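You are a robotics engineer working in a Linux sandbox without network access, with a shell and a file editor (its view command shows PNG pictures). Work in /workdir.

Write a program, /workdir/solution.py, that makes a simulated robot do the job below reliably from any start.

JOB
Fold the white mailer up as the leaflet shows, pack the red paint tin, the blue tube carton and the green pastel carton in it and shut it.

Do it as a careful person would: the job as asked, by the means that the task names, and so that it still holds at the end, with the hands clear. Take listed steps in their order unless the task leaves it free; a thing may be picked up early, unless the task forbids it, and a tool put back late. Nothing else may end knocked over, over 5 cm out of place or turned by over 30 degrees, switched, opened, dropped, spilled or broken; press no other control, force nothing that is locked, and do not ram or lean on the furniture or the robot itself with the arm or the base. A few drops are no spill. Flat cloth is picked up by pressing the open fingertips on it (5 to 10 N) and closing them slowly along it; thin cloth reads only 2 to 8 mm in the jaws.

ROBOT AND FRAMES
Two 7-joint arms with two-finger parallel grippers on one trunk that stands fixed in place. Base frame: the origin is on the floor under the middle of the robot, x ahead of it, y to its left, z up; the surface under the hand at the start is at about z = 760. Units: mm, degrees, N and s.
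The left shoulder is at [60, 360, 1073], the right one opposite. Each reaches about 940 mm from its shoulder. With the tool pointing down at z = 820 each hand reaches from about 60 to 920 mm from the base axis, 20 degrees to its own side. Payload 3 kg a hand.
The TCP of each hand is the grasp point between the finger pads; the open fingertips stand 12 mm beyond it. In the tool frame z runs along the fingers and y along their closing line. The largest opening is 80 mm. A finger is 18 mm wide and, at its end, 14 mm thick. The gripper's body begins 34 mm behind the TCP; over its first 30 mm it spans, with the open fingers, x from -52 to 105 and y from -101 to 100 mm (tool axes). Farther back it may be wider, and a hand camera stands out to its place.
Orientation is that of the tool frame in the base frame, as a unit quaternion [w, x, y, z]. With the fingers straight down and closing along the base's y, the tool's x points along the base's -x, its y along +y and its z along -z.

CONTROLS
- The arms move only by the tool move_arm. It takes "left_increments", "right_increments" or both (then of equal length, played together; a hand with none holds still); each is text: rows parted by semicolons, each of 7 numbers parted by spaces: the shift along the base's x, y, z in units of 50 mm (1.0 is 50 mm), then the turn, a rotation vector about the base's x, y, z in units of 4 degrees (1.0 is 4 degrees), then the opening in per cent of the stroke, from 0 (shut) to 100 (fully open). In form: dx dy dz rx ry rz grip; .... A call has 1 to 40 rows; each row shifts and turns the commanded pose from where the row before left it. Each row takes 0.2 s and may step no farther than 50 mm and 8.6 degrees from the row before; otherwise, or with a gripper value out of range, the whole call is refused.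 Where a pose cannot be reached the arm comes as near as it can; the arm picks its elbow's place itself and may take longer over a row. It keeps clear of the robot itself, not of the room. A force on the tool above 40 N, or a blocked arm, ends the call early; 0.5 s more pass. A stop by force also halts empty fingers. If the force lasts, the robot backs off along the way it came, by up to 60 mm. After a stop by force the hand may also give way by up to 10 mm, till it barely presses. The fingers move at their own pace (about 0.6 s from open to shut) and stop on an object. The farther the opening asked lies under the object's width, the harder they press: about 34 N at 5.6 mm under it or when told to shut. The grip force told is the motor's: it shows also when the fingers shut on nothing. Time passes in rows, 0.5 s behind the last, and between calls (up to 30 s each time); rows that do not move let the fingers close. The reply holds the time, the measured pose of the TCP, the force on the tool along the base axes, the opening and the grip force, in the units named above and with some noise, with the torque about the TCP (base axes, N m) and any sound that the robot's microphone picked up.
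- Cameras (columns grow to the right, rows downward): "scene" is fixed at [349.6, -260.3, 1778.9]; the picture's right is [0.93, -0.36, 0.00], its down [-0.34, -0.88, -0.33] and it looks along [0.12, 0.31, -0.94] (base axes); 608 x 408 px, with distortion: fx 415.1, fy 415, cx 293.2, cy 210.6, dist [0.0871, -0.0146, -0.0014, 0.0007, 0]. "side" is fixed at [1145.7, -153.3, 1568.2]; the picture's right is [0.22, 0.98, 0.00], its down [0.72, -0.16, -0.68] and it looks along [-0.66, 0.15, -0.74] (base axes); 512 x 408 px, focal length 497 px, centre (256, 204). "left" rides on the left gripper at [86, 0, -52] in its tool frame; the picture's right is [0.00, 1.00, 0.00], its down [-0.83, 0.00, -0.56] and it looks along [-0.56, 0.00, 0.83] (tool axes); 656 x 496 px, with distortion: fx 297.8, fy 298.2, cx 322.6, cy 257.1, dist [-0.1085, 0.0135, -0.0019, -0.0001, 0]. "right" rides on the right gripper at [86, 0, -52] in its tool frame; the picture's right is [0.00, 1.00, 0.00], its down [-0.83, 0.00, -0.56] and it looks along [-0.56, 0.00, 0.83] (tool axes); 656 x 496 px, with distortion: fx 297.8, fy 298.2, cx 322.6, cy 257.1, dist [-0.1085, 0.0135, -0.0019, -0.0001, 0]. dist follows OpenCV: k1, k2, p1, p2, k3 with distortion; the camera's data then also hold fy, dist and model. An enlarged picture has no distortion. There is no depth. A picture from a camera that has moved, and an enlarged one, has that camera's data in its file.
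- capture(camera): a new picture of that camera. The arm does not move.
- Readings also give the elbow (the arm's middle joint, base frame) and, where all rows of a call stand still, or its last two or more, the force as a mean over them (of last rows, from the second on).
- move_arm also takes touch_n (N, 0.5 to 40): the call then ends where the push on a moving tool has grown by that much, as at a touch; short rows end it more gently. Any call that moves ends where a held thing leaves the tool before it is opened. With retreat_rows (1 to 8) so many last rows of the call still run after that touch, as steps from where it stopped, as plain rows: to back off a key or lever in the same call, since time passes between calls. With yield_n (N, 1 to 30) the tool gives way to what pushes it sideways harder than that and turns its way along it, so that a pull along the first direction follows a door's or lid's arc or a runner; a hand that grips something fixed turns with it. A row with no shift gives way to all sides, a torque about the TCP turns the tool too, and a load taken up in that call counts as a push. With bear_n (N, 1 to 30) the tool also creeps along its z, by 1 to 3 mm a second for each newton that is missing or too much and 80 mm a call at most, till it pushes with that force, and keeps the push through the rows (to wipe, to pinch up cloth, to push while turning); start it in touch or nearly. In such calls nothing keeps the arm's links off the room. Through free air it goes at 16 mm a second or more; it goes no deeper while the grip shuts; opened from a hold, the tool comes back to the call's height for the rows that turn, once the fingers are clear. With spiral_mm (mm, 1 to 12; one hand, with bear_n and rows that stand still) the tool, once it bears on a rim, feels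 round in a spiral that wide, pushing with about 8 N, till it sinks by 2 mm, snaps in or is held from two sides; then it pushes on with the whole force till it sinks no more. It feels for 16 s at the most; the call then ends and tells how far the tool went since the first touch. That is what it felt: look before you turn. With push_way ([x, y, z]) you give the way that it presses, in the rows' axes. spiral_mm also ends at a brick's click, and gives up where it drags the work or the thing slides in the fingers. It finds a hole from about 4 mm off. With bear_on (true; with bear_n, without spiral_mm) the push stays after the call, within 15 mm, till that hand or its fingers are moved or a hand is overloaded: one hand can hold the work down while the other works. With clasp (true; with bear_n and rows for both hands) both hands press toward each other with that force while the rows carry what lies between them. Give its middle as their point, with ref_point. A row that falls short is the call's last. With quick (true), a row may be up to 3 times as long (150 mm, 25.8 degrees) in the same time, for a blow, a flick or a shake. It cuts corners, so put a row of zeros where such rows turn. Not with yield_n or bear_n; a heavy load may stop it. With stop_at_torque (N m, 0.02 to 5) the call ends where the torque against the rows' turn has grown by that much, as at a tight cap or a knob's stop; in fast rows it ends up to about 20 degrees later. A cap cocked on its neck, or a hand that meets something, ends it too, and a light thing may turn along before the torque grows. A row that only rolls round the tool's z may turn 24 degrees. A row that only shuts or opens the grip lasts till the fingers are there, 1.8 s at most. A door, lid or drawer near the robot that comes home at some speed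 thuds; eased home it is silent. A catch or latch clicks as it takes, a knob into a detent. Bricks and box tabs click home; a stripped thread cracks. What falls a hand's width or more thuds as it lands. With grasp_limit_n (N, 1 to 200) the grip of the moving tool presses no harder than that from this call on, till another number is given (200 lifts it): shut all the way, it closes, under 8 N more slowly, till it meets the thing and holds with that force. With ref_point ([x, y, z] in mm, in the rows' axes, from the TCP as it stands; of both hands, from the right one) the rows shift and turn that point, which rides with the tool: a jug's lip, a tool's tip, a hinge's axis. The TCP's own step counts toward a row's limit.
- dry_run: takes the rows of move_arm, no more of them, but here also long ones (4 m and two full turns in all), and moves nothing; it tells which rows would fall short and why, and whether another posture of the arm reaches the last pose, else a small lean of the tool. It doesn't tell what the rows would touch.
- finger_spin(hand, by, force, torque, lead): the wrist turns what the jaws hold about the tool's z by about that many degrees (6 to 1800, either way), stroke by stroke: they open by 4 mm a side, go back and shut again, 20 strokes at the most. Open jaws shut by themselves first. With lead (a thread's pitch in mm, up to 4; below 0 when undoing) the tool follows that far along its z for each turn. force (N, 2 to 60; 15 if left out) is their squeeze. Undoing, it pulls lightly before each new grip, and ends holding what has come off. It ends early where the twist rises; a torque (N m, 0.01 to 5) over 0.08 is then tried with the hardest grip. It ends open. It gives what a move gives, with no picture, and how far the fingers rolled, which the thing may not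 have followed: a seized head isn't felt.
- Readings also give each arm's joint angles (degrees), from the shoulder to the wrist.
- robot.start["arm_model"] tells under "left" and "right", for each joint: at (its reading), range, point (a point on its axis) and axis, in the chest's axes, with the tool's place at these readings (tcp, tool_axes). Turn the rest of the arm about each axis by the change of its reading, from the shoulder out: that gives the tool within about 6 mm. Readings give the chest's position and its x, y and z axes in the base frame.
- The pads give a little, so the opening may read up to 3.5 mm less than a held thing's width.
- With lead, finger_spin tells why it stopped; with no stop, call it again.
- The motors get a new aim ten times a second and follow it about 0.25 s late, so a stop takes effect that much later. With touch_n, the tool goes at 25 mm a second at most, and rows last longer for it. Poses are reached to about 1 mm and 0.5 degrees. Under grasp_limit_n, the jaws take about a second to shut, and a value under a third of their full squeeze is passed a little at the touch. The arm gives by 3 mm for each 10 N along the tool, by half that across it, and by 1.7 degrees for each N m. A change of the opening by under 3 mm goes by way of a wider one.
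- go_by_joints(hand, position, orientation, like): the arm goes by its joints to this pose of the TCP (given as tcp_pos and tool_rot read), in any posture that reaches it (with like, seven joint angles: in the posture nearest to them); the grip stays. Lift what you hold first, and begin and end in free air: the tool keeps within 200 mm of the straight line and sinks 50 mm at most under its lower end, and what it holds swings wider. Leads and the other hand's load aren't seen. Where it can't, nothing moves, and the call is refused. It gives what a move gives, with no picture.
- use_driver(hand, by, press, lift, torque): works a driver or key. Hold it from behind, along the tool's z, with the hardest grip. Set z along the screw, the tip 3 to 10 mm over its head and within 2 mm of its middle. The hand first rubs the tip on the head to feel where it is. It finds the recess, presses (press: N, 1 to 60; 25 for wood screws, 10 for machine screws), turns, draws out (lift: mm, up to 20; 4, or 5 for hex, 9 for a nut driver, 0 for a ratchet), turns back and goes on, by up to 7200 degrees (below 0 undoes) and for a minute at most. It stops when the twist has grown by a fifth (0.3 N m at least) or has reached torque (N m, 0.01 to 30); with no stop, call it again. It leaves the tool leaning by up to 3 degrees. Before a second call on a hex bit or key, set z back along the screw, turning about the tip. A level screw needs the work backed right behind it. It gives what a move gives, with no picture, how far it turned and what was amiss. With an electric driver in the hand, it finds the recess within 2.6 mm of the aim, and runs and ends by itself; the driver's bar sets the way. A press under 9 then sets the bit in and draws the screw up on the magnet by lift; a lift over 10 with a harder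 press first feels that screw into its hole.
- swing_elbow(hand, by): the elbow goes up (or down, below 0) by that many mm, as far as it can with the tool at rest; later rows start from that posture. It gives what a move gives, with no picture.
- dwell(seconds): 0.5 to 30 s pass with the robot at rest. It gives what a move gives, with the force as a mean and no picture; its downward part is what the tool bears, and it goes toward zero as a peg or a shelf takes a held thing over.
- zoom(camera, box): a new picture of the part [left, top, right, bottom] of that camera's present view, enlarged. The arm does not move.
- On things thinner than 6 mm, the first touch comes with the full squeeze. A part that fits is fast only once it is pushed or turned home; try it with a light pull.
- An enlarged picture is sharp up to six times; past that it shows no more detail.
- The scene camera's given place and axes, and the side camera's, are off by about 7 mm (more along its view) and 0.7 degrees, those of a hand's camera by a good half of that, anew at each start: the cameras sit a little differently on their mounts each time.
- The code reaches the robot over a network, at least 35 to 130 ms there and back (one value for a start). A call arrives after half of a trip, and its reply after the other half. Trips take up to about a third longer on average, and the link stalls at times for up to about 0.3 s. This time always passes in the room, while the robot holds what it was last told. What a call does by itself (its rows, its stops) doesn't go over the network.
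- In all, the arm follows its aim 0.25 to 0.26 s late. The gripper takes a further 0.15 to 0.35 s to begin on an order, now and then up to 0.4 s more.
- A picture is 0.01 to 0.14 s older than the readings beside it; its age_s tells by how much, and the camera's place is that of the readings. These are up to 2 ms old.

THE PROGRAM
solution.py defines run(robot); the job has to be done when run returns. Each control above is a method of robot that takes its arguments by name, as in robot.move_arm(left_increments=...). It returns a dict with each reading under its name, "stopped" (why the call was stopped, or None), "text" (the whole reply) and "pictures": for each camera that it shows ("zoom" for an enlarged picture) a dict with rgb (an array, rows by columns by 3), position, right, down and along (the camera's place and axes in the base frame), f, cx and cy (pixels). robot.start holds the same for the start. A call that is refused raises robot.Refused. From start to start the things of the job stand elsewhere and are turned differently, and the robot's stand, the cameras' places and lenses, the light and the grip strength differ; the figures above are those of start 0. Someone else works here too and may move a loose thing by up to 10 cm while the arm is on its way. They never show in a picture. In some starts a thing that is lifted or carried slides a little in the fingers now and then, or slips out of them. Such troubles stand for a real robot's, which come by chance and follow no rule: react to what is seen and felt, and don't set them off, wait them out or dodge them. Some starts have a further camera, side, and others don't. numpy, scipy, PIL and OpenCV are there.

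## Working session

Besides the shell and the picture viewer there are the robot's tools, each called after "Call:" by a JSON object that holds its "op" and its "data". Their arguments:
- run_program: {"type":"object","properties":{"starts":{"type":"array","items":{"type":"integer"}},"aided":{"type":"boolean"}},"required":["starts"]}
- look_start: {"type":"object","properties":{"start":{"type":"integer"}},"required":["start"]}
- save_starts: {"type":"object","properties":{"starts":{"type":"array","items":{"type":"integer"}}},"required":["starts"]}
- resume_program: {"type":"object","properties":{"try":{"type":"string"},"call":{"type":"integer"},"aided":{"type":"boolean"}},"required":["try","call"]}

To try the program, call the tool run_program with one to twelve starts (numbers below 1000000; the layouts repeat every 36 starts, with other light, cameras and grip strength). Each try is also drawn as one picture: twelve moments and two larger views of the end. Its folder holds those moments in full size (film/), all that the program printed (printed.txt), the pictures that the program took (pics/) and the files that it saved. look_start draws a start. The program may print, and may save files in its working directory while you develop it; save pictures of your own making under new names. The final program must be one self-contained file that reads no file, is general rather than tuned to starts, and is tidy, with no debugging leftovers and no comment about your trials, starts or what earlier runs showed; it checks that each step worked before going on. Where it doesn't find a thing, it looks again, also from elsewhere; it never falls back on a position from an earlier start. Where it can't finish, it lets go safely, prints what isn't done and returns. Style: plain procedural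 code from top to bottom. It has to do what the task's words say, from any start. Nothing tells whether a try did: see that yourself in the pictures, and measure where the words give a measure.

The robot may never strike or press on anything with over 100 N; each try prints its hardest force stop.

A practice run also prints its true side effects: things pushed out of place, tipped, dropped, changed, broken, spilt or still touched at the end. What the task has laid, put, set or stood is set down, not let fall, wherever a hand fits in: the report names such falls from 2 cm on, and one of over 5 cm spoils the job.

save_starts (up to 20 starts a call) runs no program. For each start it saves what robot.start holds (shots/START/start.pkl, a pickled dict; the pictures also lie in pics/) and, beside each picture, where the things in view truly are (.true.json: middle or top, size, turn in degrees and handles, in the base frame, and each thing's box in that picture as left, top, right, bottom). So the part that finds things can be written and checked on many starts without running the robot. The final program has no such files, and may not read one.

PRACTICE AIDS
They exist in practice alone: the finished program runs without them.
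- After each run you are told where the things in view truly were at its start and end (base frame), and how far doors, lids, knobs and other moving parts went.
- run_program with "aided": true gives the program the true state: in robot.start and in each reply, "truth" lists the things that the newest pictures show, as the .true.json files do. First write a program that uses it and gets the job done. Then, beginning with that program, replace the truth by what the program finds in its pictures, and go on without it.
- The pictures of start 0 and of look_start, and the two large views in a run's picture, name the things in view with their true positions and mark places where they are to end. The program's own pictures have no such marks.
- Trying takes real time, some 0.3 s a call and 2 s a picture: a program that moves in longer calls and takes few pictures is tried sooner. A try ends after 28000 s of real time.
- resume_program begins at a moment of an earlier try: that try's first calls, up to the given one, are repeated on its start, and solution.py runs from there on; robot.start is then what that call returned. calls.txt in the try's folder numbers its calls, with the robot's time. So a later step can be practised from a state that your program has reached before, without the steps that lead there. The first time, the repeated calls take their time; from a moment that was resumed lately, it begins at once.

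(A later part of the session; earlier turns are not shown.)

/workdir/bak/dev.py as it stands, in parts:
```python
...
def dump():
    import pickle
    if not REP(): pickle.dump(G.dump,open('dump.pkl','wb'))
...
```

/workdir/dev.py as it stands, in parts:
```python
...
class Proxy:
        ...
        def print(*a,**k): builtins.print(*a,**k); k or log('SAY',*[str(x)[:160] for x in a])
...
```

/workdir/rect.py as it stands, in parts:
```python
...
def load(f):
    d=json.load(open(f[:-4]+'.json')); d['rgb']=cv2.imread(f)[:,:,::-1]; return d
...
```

```bash
cd /workdir; cat p3.py
```

```text
# ---------------------------------------------------------------- bringing the blank into place

# Where a hand can press on the flat blank, from its middle.
MIDDLE = V(0, 55, 0)
SPOTS = [V(s * x, y, 0) - MIDDLE for s in HAND for x, y in ((185, -25), (185, 25), (108, -80), (50, -88), (100, 175), (40, 245))]
MAT = 290    # a cutting mat begins this far behind the table's edge, and card catches on it when pushed up against it


def slide(goal, turn):
    """Press on the flat blank with both hands, side by side, and carry its middle to the goal while turning it."""
    axes = mailer_axes()
    start = place(G.box) + axes @ MIDDLE
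    def margin(pair):
        ends = [[middle + rz(angle) @ axes @ spot for spot in pair] for middle, angle in ((start, 0), (goal, turn))]
        return min(min(left[1] - right[1] - 240, 3 * (min(left[0], right[0]) - G.edge - 22)) for right, left in ends)
    while max(map(margin, permutations(SPOTS, 2))) < 0 and abs(turn) > 5:
        turn *= .9
    spots = dict(zip((1, -1), max(permutations(SPOTS, 2), key=margin)))
    def at(s, k, z):
        return start + (goal - start) * k + rz(turn * k) @ axes @ spots[s] + V(0, 0, 12 + z), rz(turn * (k - .5)) @ DOWN, 0
    both({s: [at(s, 0, 110)] for s in HAND})
    both({s: [at(s, 0, 9)] for s in HAND})
    push = dict(bear_n=6, push_way=[0, 0, -1])
    both({s: [STAY] * 7 for s in HAND}, **push)
    n = 2 + int((np.linalg.norm(goal - start) + 3.3 * abs(turn)) / 4)
    for part in np.array_split(np.arange(1, n + 1), 1 + n // 39):
        both({s: [at(s, k / n, G.aim[s][0][2] - TABLE - 12) for k in part] for s in HAND}, **push)
    both({s: [shift(s, (0, 0, 110))] for s in HAND})
    x, y, _ = goal - rz(turn) @ axes @ MIDDLE
    G.box.update(x=x, y=y, yaw=G.box['yaw'] + turn)


def berth():
    """The x for the floor's middle. If the flap doesn't lie on the mat already, the blank has to keep short of it."""
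    flap = max((place(G.box) + mailer_axes() @ V(x, 268, 0))[0] for x in (-60, 60))
    return G.edge + (82 if flap > G.edge + MAT + 15 and abs(wrap(G.box['yaw'] + 90)) < 70 else 3)


def slide_toward_edge():
    goal = V(berth() + MIDDLE[1], 0, TABLE)
    off_the_mat_first = berth() < G.edge + 40 and (place(G.box) + mailer_axes() @ MIDDLE)[0] > goal[0] + 30
    slide(goal, 0 if off_the_mat_first else np.clip(wrap(-90 - G.box['yaw']), -65, 65))


def at_edge():
    """Whether the blank lies square, with its front wall jutting out over the table's edge."""
    return abs(wrap(G.box['yaw'] + 90)) < 4 and abs(G.box['x'] - berth()) < 8 and abs(G.box['y']) < 60


def check_pinch(s, what):
    if not 1.3 < width(s) < 5:
        raise Mishap('the fingers have missed the ' + what)


def carry(x, y, yaw):
    """Pinch the front wall and slide the mailer to this place."""
    def at(z, grip): return pose(-1, (40, -59, z), 90, tx=6, grip=grip)
    move(-1, at(100, 46), at(36, 46), at(36, 0), STAY)
    check_pinch(-1, 'front wall')
    if G.box['x'] < G.edge + 25:    # tip it over the table's edge, so that the flap passes over the mat's
        move(-1, *[shift(-1, (0, y, z)) for y, z in ((0, -6), (32, -3), (55, 0), (88, 0))], step=8)
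        G.box['x'] += 88
    start = V(G.box['x'], G.box['y'], yaw + wrap(G.box['yaw'] - yaw))
    change, path = V(x, y, yaw) - start, []
    for k in np.linspace(0, 1, 3 + int((np.linalg.norm(change[:2]) + 4 * abs(change[2])) / 18)):
        G.box.update(zip(('x', 'y', 'yaw'), start + k * change))
        path.append(at(37, 0))
    move(-1, *path, at(36, 0), at(36, 30), STAY, at(100, 30))


def lies_at(x, y, yaw):
    return np.hypot(G.box['x'] - x, G.box['y'] - y) < 20 and abs(wrap(G.box['yaw'] - yaw)) < 6


# ---------------------------------------------------------------- folding
# Card springs back by some two fifths, so each fold is taken well past square and held there for a while.

def front_wall():
    """Push against the jutting edge of the front wall, so that it rises with the finger, and fold it over."""
    def at(y, z, lean, up=0): return pose(-1, (62, y, z), 180, tx=lean, at=(0, 9, up), grip=0)
    def rim(a, off=0, up=0): return at(-54 - 59 * cos(a) - off, 1 + 58 * sin(a) + up, 12 + a / 14, 13.5)
    angle = G.box['front']
    both({1: [pose(1, (116, 32, 130), 110, grip=80), pose(1, (94, 32, 60), 180), pose(1, (94, 32, 8), 180)],
          -1: [pose(-1, (130, -100, 140), 110, grip=0), rim(angle, 9, 70), rim(angle, 9)]})
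    press(1, 22)
    if angle < 25:
        push = dict(bear_n=7, push_way=list(way(-1, (0, 1, 0))))
        move(-1, *[STAY] * 7, **push)
        move(-1, *[shift(-1, (0, 58.5 * (cos(angle) - cos(a)), 58.5 * (sin(a) - sin(angle))))
                   for a in np.linspace(angle, 40, 12)[1:]], step=4, **push)
    if move(-1, *[rim(a) for a in (32, 40, 48, 56, 65, 74) if a > (angle if angle > 25 else 40)], at(-53, 43, 18), step=9, touch_n=14):
        raise Mishap('the front wall has caught on the finger')
    move(-1, at(-39, 36, 18), at(-27, 30, 18), at(-21, 25, 18), *[STAY] * 18, step=9)
    move(-1, at(-33, 38, 18), at(-55, 47, 18), at(-80, 40, 18), at(-95, 45, 18), at(-95, 90, 10), step=20)
    move(1, shift(1, (0, 0, 90)))
    G.box['front'] = 78


def meet_edge(s, d):
    """Lower the fingers to the table and move them along d till they push against the card's edge."""
    move(s, shift(s, (0, 0, -16)), step=4, touch_n=2)
    push = dict(bear_n=4, push_way=list(way(s, d)))
    for k in range(5):
        before = reading(s, 'tcp_pos')
        move(s, *[shift(s, (0, 0, .3 * (k == 0)))] * 5, **push)
        if -force(s) @ way(s, d) > 2.2 and (reading(s, 'tcp_pos') - before) @ way(s, d) < 1.5:
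            return push
    raise Mishap("the finger has missed the card's edge")


def lift_far_edge():
    """Lift the flap's edge with one finger, get the other finger under it, and raise it half way. Gives that finger's x."""
    def at(p, spin, lean, roll, finger, up=0): return pose(1, p, spin, -lean, roll, rz(spin) @ (29.5 * finger, -9, up), 30)
    move(1, at((-42, 278, 90), 5, 0, 0, -1), at((-42, 278, 8), 5, 0, 0, -1))
    push = meet_edge(1, (0, -1, 0))
    p = finger_point(1, rz(5) @ (-29.5, -9, 0))
    move(1, at(p + (0, -1, 23), 5, 0, 20, -1), at(p + (0, -1.5, 25), 0, 18, 20, -1), at(p + (0, -1.5, 27), -2, 18, 20, -1), turn=3, **push)
    x, y, _ = finger_point(1, rz(-2) @ (29.5, -9, 18))
    rim = [at((x, 54 + (y - 54) * cos(a), 1.5 + (y - 54) * sin(a)), spin, lean, roll, 1, up) for a, spin, lean, roll, up in (
        (9, -2, 22, 14, 17), (13, -2, 25, 6, 16), (20, 0, 27, 0, 15), (28, 2, 28, 0, 15), (36, 2, 28, 0, 15), (45, 2, 25, 0, 15),
        (52, 2, 20, 0, 15))]
    move(1, *rim, step=10, turn=4)
    return x


def back_wall():
    """Hold the blank down at its side, and fold the back wall over by the lid."""
    def behind(a, r, lean, spin=0):
        return pose(1, (x, 54 + r * cos(a), 1.5 + r * sin(a)), spin, lean, np.clip(a - 55, 0, 18), (14.5, -9, 0), 0)
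    move(-1, pose(-1, (190, -8, 110), 90, ty=15, at=(9, 0, 0), grip=46), pose(-1, (177, -8, 8), 90, ty=15, at=(9, 0, 0)))
    press(-1, 20)
    if G.box['back'] < 12:
        x, angle = lift_far_edge(), 52
    else:
        x, angle = 15, G.box['back'] - 5
        move(1, behind(angle + 15, 270, -20), behind(angle - 3, 240, -20))
    arc = [(10, 208, -28), (20, 208, -28), (30, 208, -28), (40, 207, -26), (48, 206, -22), (57, 204, -18), (62, 202, -15), (70, 201, -8),
           (80, 200, 0), (90, 200, 0, 5), (100, 198, -3, 10), (110, 195, -8, 15), (120, 190, -14, 20), (130, 182, -20, 20),
           (139, 160, -25, 20), (141, 110, -28, 20), (142, 53, -28, 20)]
    move(1, *[behind(*point) for point in arc if point[0] > angle - 4], step=18)
    move(1, behind(156, 53, -28, 20), *[STAY] * 78, step=10)
    move(1, *[behind(*point) for point in arc[:6:-1]], pose(1, (x, 160, 200), ty=15), pose(1, (120, 160, 240)), pose(1, (240, 120, 220)), step=30)
    home(1)
    move(-1, shift(-1, (10, 0, 100)))
    G.box.update(back=87, lid=2)


def hold_front(s, x, lean, y):
    """Pinch the front wall, set it upright and hold the mailer down by it."""
    def at(z, grip, out=0, y=y): return pose(s, (x + out * sin(lean), y, z), 90, tx=-54 - y, ty=lean, grip=grip)
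    move(s, at(140, 46, 105, -70), at(85, 46, 50), at(38, 46), at(38, 0), STAY, at(38, 0, y=-54.5))
    check_pinch(s, 'front wall')
    press(s, 12)
    G.box['front'] = 89


def let_go(s):
    p, R, _ = G.aim[s]
    move(s, opening(30), STAY, (p - 35 * R[:, 2], None, None), (p - 70 * R[:, 2] + way(s, (0, -60, 0)), None, None),
         pose(s, (200, -110, 150), 90, grip=30))


def back_ear(s):
    """Reach behind the ear from under the wing, and sweep it in."""
    def at(a, r, spin, lean, out, grip, off=1.5):
        p = V(85, 57 + max(0, a - 110) * .2, 34) + r * V(cos(a), -sin(a), 0) + off * V(sin(a), cos(a), 0)
        return pose(s, p, spin, lean * cos(spin), lean * sin(spin) + out, rz(spin) @ V(grip / 2, 9, 0), grip)
    p, R, _ = at(0, 34, 90, 25, 0, 80, 30)
    move(s, *[(p + way(s, d), R, 80) for d in ((70, 0, 70), (30, 0, 5), (0, 0, 0))])
    arc = [at(0, 34, 90, 25, 0, 80), at(20, 34, 75, 25, 0, 80), at(40, 33, 55, 25, 0, 66), at(60, 32, 35, 22, 0, 52),
           at(80, 31, 12, 16, 9, 40), at(100, 30, 0, 14, 16, 36), at(120, 30, 0, 14, 17, 36), at(140, 31, 0, 15, 17, 36),
           at(162, 32, 0, 16, 17, 36)]
    move(s, *arc, *[STAY] * 20, step=8, turn=7)
    move(s, *arc[-2:4:-1], at(75, 33, 0, 14, 14, 50), step=14)
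    move(s, shift(s, (10, -12, 60)), step=25)
    G.box.update({('back ear', s): 90, 'back': 66})


def front_ear(s):
    def at(a, r=38, off=1.5):
        p = V(85, -57, 24) + r * V(cos(a), sin(a), 0) + off * V(sin(a), -cos(a), 0)
        return pose(s, p, ty=12, at=(-14.5, 9 if a <= 90 else -9, 0), grip=0)
    p, R, _ = at(0, 32, 16)
    move(s, (p + V(0, 0, 70), R, 0), (p, R, 0))
    arc = [at(0, 32), at(20, 36), at(40), at(60, 42), at(85, 44), at(100, 28), at(120, 34), at(140), at(154)]
    move(s, *arc, *[STAY] * 20, step=8)
    move(s, *arc[-2:4:-1], at(70, 30), step=14)
    move(s, shift(s, (22, -10, 80)), step=25)
    G.box['front ear', s] = 90


def ears(s):
    hold_front(-s, 57, 28, -59)
    back_ear(s)
    front_ear(s)
    home(s)
    let_go(-s)


def stand_back_wall(s):
    """Push the sagging back wall upright again, so that its ears lie low enough for the side wall to roll over them."""
    def at(a, x=35): return pose(s, (x, 54 + 203 * cos(a), 1.5 + 203 * sin(a)), ty=15, at=(0, -9, 0), grip=0)
    move(s, at(72, 200), at(53, 200), at(53), step=30)
    move(s, at(62), at(72), at(83), at(96), *[STAY] * 10, at(83), at(72), at(72, 200), step=20)
    G.box.update(back=87, lid=1)


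def astride(s, grip, z, x=90.5, lean=0):
    """The jaws astride a side wall, with the outer one's tip at x."""
    return pose(s, (x, -8, z), ty=lean, at=(grip / 2, 0, 0), grip=grip)


def lift_side_edge(s):
    """Lift the side's edge as was done with the flap's. Gives the finger's y."""
    def at(p, spin, lean, roll, finger, up=0): return pose(s, p, 90 + spin, roll, lean, rz(spin) @ (-9, 29.5 * finger, up), 30)
    def rim(a, lean, roll, up): return at((88 + (x - 88) * cos(a), y, 1.5 + (x - 88) * sin(a)), -2, lean, roll, -1, up)
    move(s, at((220, 29, 80), 5, 0, 0, 1), at((220, 29, 8), 5, 0, 0, 1))
    push = meet_edge(s, (-1, 0, 0))
    p = finger_point(s, rz(5) @ (-9, 29.5, 0), 90)
    move(s, at(p + (-1, 0, 20), 5, 0, 18, 1), at(p + (-2, 0, 23), 0, 16, 18, 1), at(p + (-2.5, 0, 25), -2, 16, 18, 1), turn=3, **push)
    x, y, _ = finger_point(s, rz(-2) @ (-9, -29.5, 17), 90)
    move(s, rim(13, 22, 14, 17), rim(16, 27, 9, 16), rim(21, 34, 4, 16), rim(29, 40, 0, 17), rim(40, 40, 0, 18), step=8, turn=4)
    return y


def roll_side(s):
    """Stand the outer wall up and roll the inner wall over it, ending with the jaws astride the two."""
    def up(a, r, roll, lean): return pose(s, (89.7 + r * cos(a), y, 1.5 + r * sin(a)), 90, roll, lean, (-9, -14.5, 0), 0)
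    def over(a, spin, grip, y=-10, roll=0):
        p = V(88.2 - 46 * sin(a), y, 60.6 + 46 * cos(a)) + 1.5 * V(cos(a), 0, sin(a))
        return pose(s, p, spin, roll, 10, (-(grip / 2 + 14.5) * cos(spin) - 9 * sin(spin), 0, 0), grip)
    angle, y = G.box['outer', s], -30
    if G.box['inner', s]:    # it has been rolled, and has sprung half open
        move(s, *[astride(s, *point) for point in ((70, 110, 200, 45), (70, 32, 170, 45), (70, 34, 130, 45), (70, 46, 108, 45),
                                                   (70, 50, 90.5, 40), (60, 50, 90.5, 20), (48, 50), (48, 38))], step=12, turn=5)
        return
    if angle < 12:
        y = lift_side_edge(s)
    else:
        move(s, up(angle + 15, 190, 0, 40), up(angle - 7, 150, 0, 40), up(angle - 7, 112, 0, 40), step=15)
    move(s, up(48, 106, 5, 36), up(58, 106, 10, 27), up(68, 107, 18, 19), up(80, 107, 18, 14),
         over(0, 90, 0, y + 14, 18), over(25, 90, 0, y + 14, 18), over(35, 45, 0, -14, 10), over(40, 0, 0), step=10)
    G.box.update({('outer', s): 50, ('top', s): 46, ('inner', s): 50})
    move(s, over(45, 0, 48), over(65, 0, 48), astride(s, 48, 70), astride(s, 48, 50), astride(s, 48, 38), step=8)


def lock_side(s):
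    """Squeeze the side wall together, then push it down with a light grip till its two tabs click into their slots."""
    G.clicks = 0
    move(s, astride(s, 36, 30), astride(s, 34, 22), STAY, step=6)
    for push in (18, 22, 26):
        move(s, astride(s, 24, 22), STAY, astride(s, 16, 22), STAY, astride(s, 0, 22, 85.2), *[STAY] * 4, step=6, grasp_limit_n=200)
        for _ in range(4):
            if width(s) > 10.5:    # the tabs drag on the floor: rock them free
                move(s, astride(s, 0, 22, 85.2, 5), astride(s, 0, 22, 85.2), STAY, STAY, turn=2)
        if not 7 < width(s) < 12:
            continue
        move(s, *[STAY] * 14, bear_n=push, push_way=[0, 0, -1], grasp_limit_n=10)
        if G.clicks:
            move(s, opening(14), STAY)
            move(s, *[STAY] * 8, bear_n=16, push_way=[0, 0, -1])
            G.box.update({('outer', s): 90, ('top', s): 88, ('inner', s): 92, ('front ear', s): 90, ('back ear', s): 90, 'back': 89, 'lid': 0})
            break
    move(s, opening(30), STAY, shift(s, (0, 0, 70)), shift(s, (60, -50, 100)), grasp_limit_n=200)
    return G.clicks > 0


def side_wall(s):
    hold_front(-s, 50, 28, -55)
    if not G.locked[-s]:
        stand_back_wall(s)
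    roll_side(s)
    G.locked[s] = lock_side(s)
    home(s)
    let_go(-s)


def wing(s):
    """Take the lid's wing between the open jaws and fold it onto the lid."""
    def at(x, y, z, grip=38): return pose(s, (x, y + grip / 2, z), 90, ty=68, at=(-9, 0, 0), grip=grip)
    hold_front(-s, 10, 13, -54.5)
    arc = [at(110, 82, 105), at(110, 68, 105), at(109, 54, 105), at(103, 41, 106), at(92, 31, 108), at(78, 25, 111),
           at(62, 23, 114), at(47, 24, 116, 34), at(44, 32, 116, 24), at(44, 42, 116, 13)]
    move(s, pose(s, (220, 100, 150), 90, ty=35, grip=38), at(150, 85, 115), arc[0])
    move(s, *arc[1:], *[STAY] * 45, step=7)
    move(s, *arc[-2:4:-1], at(110, 25, 115), at(160, 25, 130), pose(s, (220, 25, 160), 90, ty=30), step=20)
    G.box['wing', s] = 93
    home(s)
    let_go(-s)


def tuck_flap():
    """Pinch the flap and fold it, while bending the lid far back, so that it stays clear of the packing."""
    def at(back, fold, grip=0, r=30):
        p = V(25, 54, 60.5) + 104.5 * V(0, sin(back), cos(back)) + r * V(0, sin(back - fold), cos(back - fold))
        return pose(1, p + V(max(0, r - 30) * .4, 0, 0), 90, fold - back, 20, grip=grip)
    hold_front(-1, 10, 13, -54.5)
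    move(1, pose(1, (170, 50, 270), 90, ty=20, grip=40), at(-2, 0, 40, 75), at(-2, 0, 40), at(-2, 0), STAY)
    check_pinch(1, 'tuck flap')
    arc = [at(10, 12), at(22, 28), at(35, 45), at(48, 62), at(62, 77), at(76, 90), at(90, 100), at(104, 108)]
    move(1, *arc, *[STAY] * 15, at(90, 96), at(74, 80), at(57, 62), step=12, turn=5)
    move(1, at(57, 62, 30), STAY, at(57, 62, 30, 90), pose(1, (170, 60, 220), 90, ty=20))
    G.box.update(back=90, lid=-55, flap=58)
    home(1)
    let_go(-1)


def shut():
    """Push the lid over, steer its flap in behind the front wall between the open jaws, and press it home."""
    def on_lid(a, r, off, x): return V(x, 58, 60.5) + r * V(0, -sin(a), cos(a)) + off * V(0, cos(a), sin(a))
    def behind(a, r, off, pitch=0, x=60): return beside(1, on_lid(a, r, off, x), pitch, grip=0)
    def at(a, r, pitch=0): return beside(1, on_lid(a, r, 1.5, 57), pitch, (9, 24, 0), 48)
    def fold(a, flap, depth):
        """One jaw on the lid at angle a, the other that deep down the flap, which it holds at that angle."""
        slant = np.degrees(np.arcsin(depth * sin(flap) / 46.5))
        return at(a, 104.5 + depth * cos(flap) - 46.5 * cos(slant), a - 90 + slant)
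    lie_down(-1)
    move(-1, *[beside(-1, (x, -8, z), at=(9, 0, 0), grip=50) for x, z in ((130, 90), (85.5, 70))])
    press(-1, 18)
    lie_down(1)
    move(1, behind(-60, 88, 40, x=130), behind(-60, 88, 40))
    move(1, behind(-50, 86, 22), behind(-30, 84, 21), behind(0, 84, 17), behind(20, 84, 18), behind(34, 84, 18, -20),
         behind(46, 72, 10.5, -44, 55), step=12)
    move(1, opening(48), STAY, at(46, 88, -40), fold(46, 45, 41), step=8)
    for stage in ((46, 60, 42), (46, 74, 40), (46, 86, 37), (46, 100, 35), (48, 110, 34), (56, 110, 32), (64, 106, 28), (72, 100, 21)):
        if move(1, fold(*stage), STAY, step=6, turn=4, touch_n=15):
            raise Mishap('the lid is stuck')
    move(1, at(73, 60), at(77, 82), at(88, 86), step=6, turn=4)
    move(1, *[STAY] * 20, bear_n=10, push_way=[0, 0, -1])
    for s in HAND:
        move(s, shift(s, (0, 0, 12)), shift(s, (10, 0, 40)), beside(s, (210, 20, 170)), step=15)
    G.box.update(lid=90, flap=90)


# ---------------------------------------------------------------- the job

def achieve(what, step, done, unsure=(), tries=3):
    """Do the step and look at what came of it, until it is done."""
    for _ in range(tries):
        if done():
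            return
        try:
            step()
            home(1, -1)
        except Mishap as trouble:
            print('Trying to %s: %s' % (what, trouble))
            back_off()
        look(*unsure)
    if not done():
        raise Unfinished('could not ' + what)


def bring_to(x, y, yaw):
    achieve('slide the mailer into place', lambda: carry(x, y, yaw), lambda: lies_at(x, y, yaw))


def fold_up():
    home(1, -1, elbows=OUT)
    achieve('bring the blank to the edge', slide_toward_edge, at_edge, tries=10)
    achieve('fold the front wall', front_wall, lambda: G.box['front'] > 73, ['front'])
    bring_to(G.edge + 88, -30, -100 - (G.edge - 320) / 4)    # turned so that the far edge is within reach
    achieve('fold the back wall', back_wall, lambda: G.box['back'] > 81, ['back'])
    G.line = LINE
    bring_to(min(590, G.edge + 220), LINE, -90)
    for s in (1, -1):
        pair = [('front ear', s), ('back ear', s)]
        achieve('fold the ears in', lambda: ears(s), lambda: min(G.box[ear] for ear in pair) > 65, ['back', *pair])
    for s in (-1, 1):
        achieve('roll the side wall in', lambda: side_wall(s), lambda: G.locked[s] and G.box['outer', s] > 75, [('outer', s)])
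    home(1, -1, elbows=UP)
    for s in (-1, 1):
        achieve("fold the lid's wing", lambda: wing(s), lambda: G.box['wing', s] > 70, [('wing', s)])
    achieve('fold the tuck flap', tuck_flap, lambda: G.box['lid'] < -35 and G.box['flap'] > 30, ['lid', 'flap'])


def pack_all():
    G.level = 3
    home(1, -1, elbows=ASLANT)
    for name, (_, _, high) in ITEMS.items():
        for _ in range(8):
            s = -1 if G.items[name]['y'] > G.box['y'] else 1
            try:
                pack(s, name)
            except Mishap as trouble:
                print('Packing the %s: %s' % (name, trouble))
                back_off()
            if in_box(s, name):
                break
            look_for(name)
        else:
            raise Unfinished('could not pack the ' + name)
        G.level += high
        home(1, -1)
        look()


def run(robot):
    G.robot, G.reply, G.aim, G.clicks, G.line, G.elbows = robot, robot.start, {}, 0, 0, UP
    G.white, G.locked = {s: V(.06, .02) for s in HAND}, {s: False for s in HAND}
    for s in HAND:
        take_aim_from_readings(s, min(80, width(s)))
    stages = [('find the things', survey), ('make room', clear_room), ('fold the mailer up', fold_up), ('pack it', pack_all),
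              ('shut it', lambda: achieve('shut the lid', shut, lambda: G.box['lid'] > 82, ['lid']))]
    for k, (_, stage) in enumerate(stages):
        try:
            stage()
        except (Unfinished, Mishap, robot.Refused) as trouble:
            back_off()
            return print('Stopped: %s. Not done: %s.' % (trouble, ', '.join(name for name, _ in stages[k:])))
    print('The mailer is folded, packed and shut.')
```

```bash
cd /workdir; cat s1.py; cat mk.sh; cat lq; ls runs | tail -15; ls runs/037_start2
```

```text
D.override=False
#!/bin/bash
cat p0.py p1.py p2.py p3.py dev.py "$@" > solution.py
#!/bin/bash
# lq RUN : troubles only
for d in /workdir/runs/$1*; do echo -n "${d##*_}: "; python3 - $d/log.txt <<'F'
import sys,re
o=[]
for l in open(sys.argv[1]):
    l=l.strip()
    if l[0]=='L':
        m=re.search(r'q(\S+) e\((\S+) (\S+) (\S+)\)',l); w=l.split()
        x=[a for a in w if re.match(r'(fw|bw|[lr]lw|lid|tf|[lr]wt)=',a) and '?' not in a]
        if not m or float(m[1])<.6 or max(abs(float(m[i])) for i in(2,3))>3 or abs(float(m[4]))>1.5: o.append(' '.join(w[:1]+w[2:6]))
        o+=x
    elif l[0]=='I': o.append(l)
    elif l[0]=='#':
        if 'changed by as much' in l or 'shut STOP' in l and 'left the tool' in l: continue
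        if 'STOP' in l or 'reach' in l: o.append(' '.join(l.split()[:2])+('!' if 'STOP' in l else ' reach'))
print(' '.join(o))
F
done
036_start28
036_start3
036_start31
036_start35
036_start8
037_start13
037_start15
037_start2
037_start22
037_start28
037_start33
037_start4
037_start5
037_start7
037_start8
calls.txt
dump.pkl
film.png
log.txt
looks.pkl
printed.txt
solution.py
```

```bash
cd /workdir; cat vt.py; cat t6.py; cat t7.py; cat dv.py
```

```text
import glob,json,pickle,time,sys
for f in ['p0.py','p1.py','p2.py','p3.py']: exec(compile(open('/workdir/'+f).read(),f,'exec'))
np.set_printoptions(precision=1, suppress=True, linewidth=160)
G.white={s:V(.06,.02) for s in HAND}
def fm(v,d=0): return '('+' '.join('%.*f'%(d,x) for x in v)+')'
def loadpic(f):
    d=json.load(open(f[:-4]+'.json')); d['rgb']=cv2.imread(f)[:,:,::-1].copy(); return d
def files_of(run): return [f for f in sorted(glob.glob('runs/%s/pics/*.png'%run)) if int(f.split('/')[-1].split('_')[0]) and f[:-4].split('_')[-1] in('left','right')]
def view_of(f,gap=80):
    v=as_view(1 if 'right' in f[-10:] else -1,loadpic(f),gap); v.f=f; return v
def views_of(run): return [view_of(f) for f in files_of(run)]
def looks_of(run): return pickle.load(open(sorted(glob.glob('runs/%s/**/looks.pkl'%run,recursive=True))[-1],'rb'))
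def recall(run,L):
    fs=files_of(run); G.mount,G.edge,G.white=L['mount'],L['edge'],dict(L['white']); return [view_of(fs[c],g) for c,g in zip(L['caps'],L['gaps'])]
def start_truth(k):
    T={}
    for f in glob.glob('shots/%d/**/*.true.json'%(k%36),recursive=True):
        d=json.load(open(f)); d=d if isinstance(d,list) else d.get('things',d.get('truth'))
        for t in d: T[t['name']]=t
    return T
def rgb(a): return np.clip((np.exp(a)-6)*1.3,0,255).astype(np.uint8)[...,::-1].copy()
def overlay(v,state,im=None,col=(0,0,255)):
    im=rgb(v.colours) if im is None else im
    for face in faces_in_room(state)[::1 if state['name'] in ITEMS else 2]: cv2.polylines(im,[(16*through(camera(v),face)).astype(np.int32)],True,col,1,cv2.LINE_AA,4)
    return im
def crop(v,im,state,m=30):
    p=through(camera(v),np.vstack(faces_in_room(state))); a=np.maximum(p.min(0)-m,0).astype(int); b=(p.max(0)+m).astype(int); return im[a[1]:b[1],a[0]:b[0]]
def sheet(ims,cols,scale=1):
    ims=[cv2.resize(i if i.ndim==3 else cv2.cvtColor(i,cv2.COLOR_GRAY2BGR),None,fx=scale,fy=scale,interpolation=cv2.INTER_AREA if scale<1 else cv2.INTER_CUBIC) for i in ims]
    h,w=max(i.shape[0] for i in ims),max(i.shape[1] for i in ims)
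    ims=[np.pad(i,((0,h-i.shape[0]),(0,w-i.shape[1]),(0,0))) for i in ims]; ims+=[ims[0]*0]*(-len(ims)%cols)
    cv2.imwrite('v/o.png',np.vstack([np.hstack(ims[i:i+cols]) for i in range(0,len(ims),cols)]))
NAMES={'front wall':'front','back wall':'back','lid':'lid','tuck flap':'flap'}
for _w,_s in (('left',-1),('right',1)):
    for _a,_b in (('front ear','front ear'),('back ear','back ear'),('lid wing','wing'),('outer wall','outer'),('wall top','top'),('inner wall','inner')): NAMES[_w+' '+_a]=(_b,_s)
SHORT={v:(''.join(w[0] for w in k.split()) if ' ' in k else k) for k,v in NAMES.items()}
_D={}
def dump_of(run):
    if run not in _D: _D[run]=pickle.load(open(sorted(glob.glob('runs/%s/**/dump.pkl'%run,recursive=True))[-1],'rb'))
    return _D[run]
def full_truth(run,n):
    st=dict.fromkeys(FOLDS,0); st['name']='mailer'; D=dump_of(run); m=n
    while m<len(D) and (not D[m]['hands'] or D[m]['tag'] in('fit_mailer','home','look','fold_up','bring_to','pack_all','run')): m+=1
    for d in D[:m]:
        for t in d.get('truth',[]):
            if t['name']=='white mailer': st.update(x=t['centre'][0],y=t['centre'][1],yaw=t['yaw'])
            k=NAMES.get(t['name'][13:])
            if k: st[k]=t['now']
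    return st
from vt import *
for run in sys.argv[1:]:
    o=[]
    for L in looks_of(run):
        if L['kind']!='item' or len(L['caps'])!=1: continue
        vs=recall(run,L); r=fit_item(vs,L['state'],*L['args']); t=L['truth']
        o.append('%d %s h%.0f q%.2f %s'%(L['n'],L['state']['name'][0],vs[0].at[2]-760,G.quality,fm([r['x']-t['x'],r['y']-t['y'],wrap(r['yaw']-t['yaw'],180)],1) if r and t else '-' if r else 'NONE'))
    print(run,' | '.join(o))
from vt import *
run=sys.argv[1]; LS=[L for L in looks_of(run) if L['kind']=='mailer']; L=LS[int(sys.argv[2])]; views=recall(run,L)
st=full_truth(run,L['n']); print(L['n'],{SHORT.get(k,k):round(v) for k,v in st.items() if k!='name' and abs(v)>1})
print({SHORT.get(k,k):round(v) for k,v in L['state'].items() if k!='name' and abs(v)>1})
ims=[]
for v in views[:4]:
    m=learnt_likeness(v,L['state']); ims+=[crop(v,overlay(v,st),st),crop(v,(m*255).astype(np.uint8),st)]
sheet(ims,4,1)
# dv.py run_start a b keys [p]   : angles (and poses with p) from dump
import sys,glob,pickle,numpy as np
from scipy.spatial.transform import Rotation as Rot
D=pickle.load(open(sorted(glob.glob('runs/%s/**/dump.pkl'%sys.argv[1],recursive=True))[-1],'rb'))
a,b=int(sys.argv[2]),int(sys.argv[3]); keys=sys.argv[4].split(','); P=len(sys.argv)>5
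def sh(k): k=k.replace('white mailer ',''); return ''.join(w[0] for w in k.split()) if ' ' in k else k
f=lambda v:'('+' '.join('%.0f'%x for x in v).replace('-0','0')+')'
for d in D:
    if not a<=d['n']<=b: continue
    T={sh(t['name']):t for t in d.get('truth',[])}; o='%d%s:'%(d['n'],d['tag'])
    for k in keys:
        t=T.get(k)
        o+=' -' if t is None else ' %.0f'%t['now'] if 'now' in t else ' '+f(d['R'].T@(t['centre']-d['c']))+'%.0f/%.0f'%((t['yaw']-np.degrees(np.arctan2(d['R'][1,0],d['R'][0,0]))+180)%360-180,t.get('tilt',0))
    if P:
        for s in d['hands']:
            h='right' if s==1 else 'left'; q=d[h+'_tool_rot']; R=Rot.from_quat([*q[1:],q[0]]).as_matrix()
            o+=' %s%s F%s w%.1f'%(h[0],f(d['R'].T@(d[h+'_tcp_pos']+12*R[:,2]-d['c'])*(s,1,1)),f(d['R'].T@d[h+'_wrist_force']*(s,1,1)),d[h+'_gripper_width'])
        if d['stopped']: o+=' STOP'+('' if 'touch_n' in d['kw'] else d['stopped'][9:75])
    print(o,end='\n' if P else ' | ')
```

```bash
cd /workdir; cat dev.py; cat s2.py; grep -n "^I\|red" runs/037_start2/log.txt | head -30; ls runs/*/pics 2>/dev/null | head; nproc; free -g
```

```text
# ---- dev wrapper: records calls, logs vision against the truth, may override
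import sys,pickle,time
np.set_printoptions(precision=1, suppress=True, linewidth=160)
D=SimpleNamespace(n=0,dump=[],true={},when={},looks=[],caps=0,extra=False,override=True,rep=False,verbose=False,stop=None,last={})
NAMES={'front wall':'front','back wall':'back','lid':'lid','tuck flap':'flap'}
for _w,_s in (('left',-1),('right',1)):
    for _a,_b in (('front ear','front ear'),('back ear','back ear'),('lid wing','wing'),('outer wall','outer'),('wall top','top'),('inner wall','inner')): NAMES[_w+' '+_a]=(_b,_s)
SHORT={v:(''.join(w[0] for w in k.split()) if ' ' in k else k) for k,v in NAMES.items()}
def log(*a):
    if D.rep: print(*a)
    else:
        with open('log.txt','a') as f: print(*a,file=f)
def fm(v,d=0): return '('+' '.join('%.*f'%(d,x) for x in v)+')'
def note(r):
    for t in r.get('truth',[]): D.true[t['name']]=t; D.when[t['name']]=D.n
def true_box(since=0):
    b={}; m=D.true.get('white mailer')
    if m and D.when['white mailer']>=since: b=dict(x=m['centre'][0],y=m['centre'][1],yaw=m['yaw'])
    for k,v in NAMES.items():
        if D.when.get('white mailer '+k,-1)>=since: b[v]=D.true['white mailer '+k]['now']
    return b
def true_item(name,level=0):
    t=D.true.get(name); return t and dict(name=name,x=t['centre'][0],y=t['centre'][1],yaw=t['yaw'],level=level)
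def caller():
    f=sys._getframe(2); o=[]
    while f and len(o)<2:
        if f.f_code.co_name not in('both','move','call','<lambda>','take_view','view_from','take_posture','achieve','look','<listcomp>'): o.append(f.f_code.co_name)
        f=f.f_back
    return o[0]
def save(): 
    if not D.rep: pickle.dump(D.dump,open('dump.pkl','wb')); pickle.dump(D.looks,open('looks.pkl','wb'))
class Proxy:
    def __init__(s,robot): s.r=robot; s.start=robot.start; s.Refused=robot.Refused; D.rep=type(robot).__module__=='rep'; note(robot.start)
    def __getattr__(s,name):
        def call(**kw):
            r=getattr(s.r,name)(**kw); D.n+=1; note(r); D.caps+=name=='capture'; tag=caller()
            hands=[h for h in HAND if HAND[h]+'_increments' in kw or kw.get('hand')==HAND[h]]; has=getattr(G,'box',None)
            D.dump.append(dict({k:v for k,v in r.items() if k!='pictures'},n=D.n,tag=tag,c=place(G.box) if has else V(0,0,760),R=mailer_axes() if has else np.eye(3),cmd=dict(G.aim),hands=hands,kw={k:v for k,v in kw.items() if 'incr' not in k}))
            e=[l[-150:] for l in r['text'].split('\n') if 'reach' in l.lower()]
            if r['stopped'] and ('touch_n' not in kw or tag!='meet_edge'): e.append('STOP '+r['stopped'][:90])
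            if D.rep: e+=['%s:%.0f'%kv for kv in s.r.touch.items() if kv[1]>.3 and (not ('pad' in kv[0] and (kv[1]<12 or '>fw' in kv[0])) or ':' in kv[0].split('>')[1])]; s.r.touch={}
            if D.verbose and has:
                A=true_box(D.n); ch={SHORT[k]:a for k,a in A.items() if k in SHORT and abs(a-D.last.get(SHORT[k],0))>1.9}; D.last.update(ch)
                for h in hands:
                    R=Rot.from_quat(np.roll(r[HAND[h]+'_tool_rot'],-1)).as_matrix()
                    e.insert(0,'%s%s F%s w%.1f'%(HAND[h][0],fm(mailer_axes().T@(r[HAND[h]+'_tcp_pos']+12*R[:,2]-place(G.box))*(h,1,1),1),fm(mailer_axes().T@r[HAND[h]+'_wrist_force']*(h,1,1),1),r[HAND[h]+'_gripper_width']))
                e.insert(0,' '.join('%s=%.0f'%kv for kv in ch.items())+' |')
            if e: log('#%d %s'%(D.n,tag),*e,r.get('heard',''))
            return r
        return call
_fit_mailer,_fit_item,_look,_run=fit_mailer,fit_item,look,run
def record(kind,views,state,args,res,tb):
    D.looks.append(dict(kind=kind,n=D.n,caps=[v.cap for v in views],gaps=[v.gap for v in views],state=dict(state),args=args,res=res and dict(res),truth=tb,mount=dict(G.mount),edge=G.edge,white=dict(G.white)))
_take_view=take_view
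def take_view(s):
    if D.rep: return None
    v=_take_view(s); v.cap=D.caps-1; v.gap=width(s); v.n=D.n; return v
_agreement=agreement
def agreement(*a):
    q=_agreement(*a); G.quality=max(G.quality,q); return q
def fit_mailer(views,state,reach,turn,unsure=()):
    G.quality=0
    if D.rep: b={**state,**{k:v for k,v in true_box().items() if k in('x','y','yaw','front','back','lid','flap',*unsure)}}; b['x']+=D.err[0]; b['y']+=D.err[1]; b['yaw']+=D.err[2]; log('STATE',' '.join('%s=%.0f'%(SHORT[k],a) for k,a in true_box().items() if k in SHORT and abs(a)>1)); return b
    t=time.time(); res=_fit_mailer(views,state,reach,turn,unsure); tb=true_box(views[0].n-1); t=time.time()-t; more=[]
    if D.extra and len(views)==2:
        middle=place(G.box)+mailer_axes()@V(0,0 if G.box['back'] else 55,0)
        for ahead,spin in D.extra: more+=view_from(min(middle[0]+ahead,640),middle[1],150,spin)
        tb=true_box(views[0].n-1)
    record('mailer',views+more,state,(reach,turn,unsure),res,tb)
    o='L%d t%.0f q%.2f'%(D.n,G.reply['t'],G.quality)
    if res and 'x' in tb: e=V(res['x']-tb['x'],res['y']-tb['y'],wrap(res['yaw']-tb['yaw'])); o+=' e'+fm(e,1)
    elif res: o+=fm([res['x'],res['y'],res['yaw']])
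    keys=[k for k in SHORT if (k in unsure or k in tb and abs(tb[k]-(res or state)[k])>7) or not tb and k in('back','lid','flap') and state['back']]
    log(o,' '.join('%s=%s/%s'%(SHORT[k],'%.0f'%(res or state)[k],'%.0f'%tb[k] if k in tb else '?') for k in keys))
    if D.override and 'x' in tb:
        if not res or np.abs(e).max()>3.5: log('OVERRIDE pose'); res={**state,**tb}
        for k in unsure:
            if abs(res[k]-tb.get(k,state[k]))>12: log('OVERRIDE',k); res[k]=tb.get(k,state[k])
    save(); return res
def fit_item(views,state,reach):
    G.quality=0
    if D.rep: return true_item(state['name'],state['level'])
    res=_fit_item(views,state,reach); t=true_item(state['name'],state['level']); fresh=t and D.when[state['name']]>=views[0].n-1
    record('item',views,state,(reach,),res,t if fresh else None)
    e=V(res['x']-t['x'],res['y']-t['y'],wrap(res['yaw']-t['yaw'],180)) if res and fresh else None
    if not res or e is not None and np.abs(e).max()>2.9 or G.quality<.65: log('I%d %s q%.2f'%(D.n,state['name'][:3],G.quality),'none' if e is None else fm(e,1))
    if D.override and fresh and (not res or np.abs(e).max()>6): log('OVERRIDE item'); return t
    return res
def run(robot):
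    global print
    if not D.__dict__.get('err'): D.err=(0,0,0)
    if type(robot).__module__!='rep':
        import builtins
        def print(*a,**k): builtins.print(*a,**k); k or log('SAY',*[str(x)[:160] for x in a])
    try: (D.__dict__.get('main') or _run)(Proxy(robot))
    finally: save()
D.override=False
_P={33: [663, 33, 1039], 2: [644, 122, 1087], 4: [597, 304, 1080]}
def which():
    return next((k for k,p in _P.items() if np.abs(V(*p)-G.robot.start['left_tcp_pos']).max()<1.5),None)
_ls,_mv=lock_side,move
def lock_side(s):
    if which()==33 and not D.__dict__.get('f1'):
        D.f1=1; log('SAY inject no lock'); move(s, astride(s, 36, 30), STAY, step=6); move(s, opening(40), STAY, shift(s, (0, 0, 70)), shift(s, (60, -50, 100))); return False
    return _ls(s)
def move(s,*w,**k):
    if which()==2 and len(w)==79 and not D.__dict__.get('f2'): D.f2=1; log('SAY inject weak back fold'); return
    if which()==4 and k.get('grasp_limit_n')==200 and k.get('step')==6: k['grasp_limit_n']=15
    return _mv(s,*w,**k)
2:I16 blu q0.98 (3.0 0.5 -0.1)
20:I434 red q0.55 none
21:I445 red q0.56 none
22:I456 red q0.56 none
23:I467 red q0.56 none
24:I478 red q0.56 none
25:I489 red q0.57 none
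26:SAY Stopped: the red paint tin cannot be picked up. Not done: pack it, shut it.
001_zoom.png
003_left.png
2
               total        used        free      shared  buff/cache   available
Mem:               3           0           3           0           0           3
Swap:              0           0           0
```

```bash
cd /workdir; grep -n "STOP" runs/037_start8/log.txt runs/037_start28/log.txt runs/037_start33/log.txt runs/037_start2/log.txt | grep -v "changed by as much" | cut -c1-230
```

```text
runs/037_start8/log.txt:12:#231 roll_side STOP stopped in row 13 (left hand): the force on the tool passed its limit at 54 N (the reading 
runs/037_start8/log.txt:25:#487 shut STOP stopped in row 7 (right hand): the held thing left the tool; the commanded pose is now the 
runs/037_start28/log.txt:14:#310 roll_side STOP stopped in row 13 (left hand): the force on the tool passed its limit at 50 N (the reading 
runs/037_start28/log.txt:28:#571 shut STOP stopped in row 7 (right hand): the held thing left the tool; the commanded pose is now the 
runs/037_start33/log.txt:15:#289 roll_side STOP stopped in row 33 (left hand): the held thing left the tool; the commanded pose is now the 
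runs/037_start33/log.txt:16:#307 lock_side STOP stopped in row 7 (right hand): the force on the tool passed its limit at 45 N (the reading 
runs/037_start33/log.txt:20:#374 roll_side STOP stopped in row 13 (right hand): the force on the tool passed its limit at 46 N (the readin 
runs/037_start33/log.txt:23:#401 lock_side STOP stopped in row 4 (right hand): the held thing left the tool; the commanded pose is now the 
runs/037_start33/log.txt:32:#594 shut STOP stopped in row 7 (right hand): the held thing left the tool; the commanded pose is now the 
```

```bash
cd /workdir; python3 dv.py 037_start8 226 233 low,lwt,liw,lbe,lfe,bw p | cut -c1-200; echo; python3 dv.py 037_start28 305 312 low,lwt,liw,lbe,lfe,bw p | cut -c1-200; echo; python3 dv.py 037_start33 370 376 row,rwt,riw,rbe,rfe,bw p | cut -c1-200; echo; for s in 13 22 15 4 5 7 2; do python3 - <<F
import pickle,numpy as np
D=pickle.load(open('runs/037_start$s/dump.pkl','rb'))
print($s,[d['n'] for d in D if d['tag']=='roll_side'])
F
done
```

```text
226meet_edge: 0 -0 0 - - 89 l(226 2 1) F(2 0 1) w30.4
227meet_edge: 0 -0 0 - - 89 l(226 2 1) F(3 0 0) w29.9
228lift_side_edge: 5 6 6 - - 89 l(219 3 14) F(3 2 0) w30.1
229lift_side_edge: 29 12 12 94 91 - l(179 -2 62) F(2 0 -1) w29.9
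230roll_side: 90 25 15 94 92 - l(74 -11 95) F(2 -1 2) w0.0
231roll_side: 90 82 12 94 91 86 l(64 -8 60) F(0 0 2) w48.1 STOPn row 13 (left hand): the force on the tool passed its limit at 54
232back_off: 90 82 11 94 91 86 l(64 -8 60) F(1 1 1) w64.1
233back_off: - 44 4 - 91 - l(62 -10 129) F(0 1 0) w64.2

305meet_edge: 0 -0 0 - - 89 l(227 0 1) F(3 2 -1) w29.9
306meet_edge: 0 -0 0 - - 89 l(226 0 1) F(3 0 0) w30.2
307lift_side_edge: 5 7 7 - - 89 l(219 0 15) F(5 1 1) w30.3
308lift_side_edge: 29 13 13 94 92 - l(177 -5 61) F(2 0 0) w30.0
309roll_side: 90 26 16 94 93 - l(73 -10 95) F(2 -2 1) w0.0
310roll_side: 90 81 12 94 93 87 l(64 -6 62) F(0 0 6) w47.9 STOPn row 13 (left hand): the force on the tool passed its limit at 50
311back_off: 90 80 12 94 92 87 l(64 -6 62) F(0 0 1) w64.0
312back_off: - 43 5 - 92 - l(64 -7 128) F(-1 1 0) w64.4

370meet_edge: 5 1 1 - - 89 r(226 1 1) F(4 2 0) w30.1
371lift_side_edge: 12 6 5 - 74 89 r(215 0 14) F(1 1 0) w30.1
372lift_side_edge: 24 22 13 - 76 - r(177 -4 60) F(2 0 -1) w29.5
373roll_side: 90 28 12 92 90 - r(74 -10 96) F(1 -1 2) w0.1
374roll_side: 90 86 6 92 90 - r(64 -7 62) F(1 -2 5) w47.9 STOPn row 13 (right hand): the force on the tool passed its limit at 4
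375back_off: 90 84 7 92 90 - r(64 -7 62) F(0 0 1) w64.1
376back_off: - 45 1 - - - r(63 -6 131) F(0 0 -1) w64.2

13 [350, 351, 382, 383]
22 [252, 253, 285, 286]
15 [291, 292, 323, 324]
4 [284, 285, 324, 325]
5 [270, 271, 302, 303]
7 [225, 226, 257, 258]
2 [298, 299, 334, 335]
```

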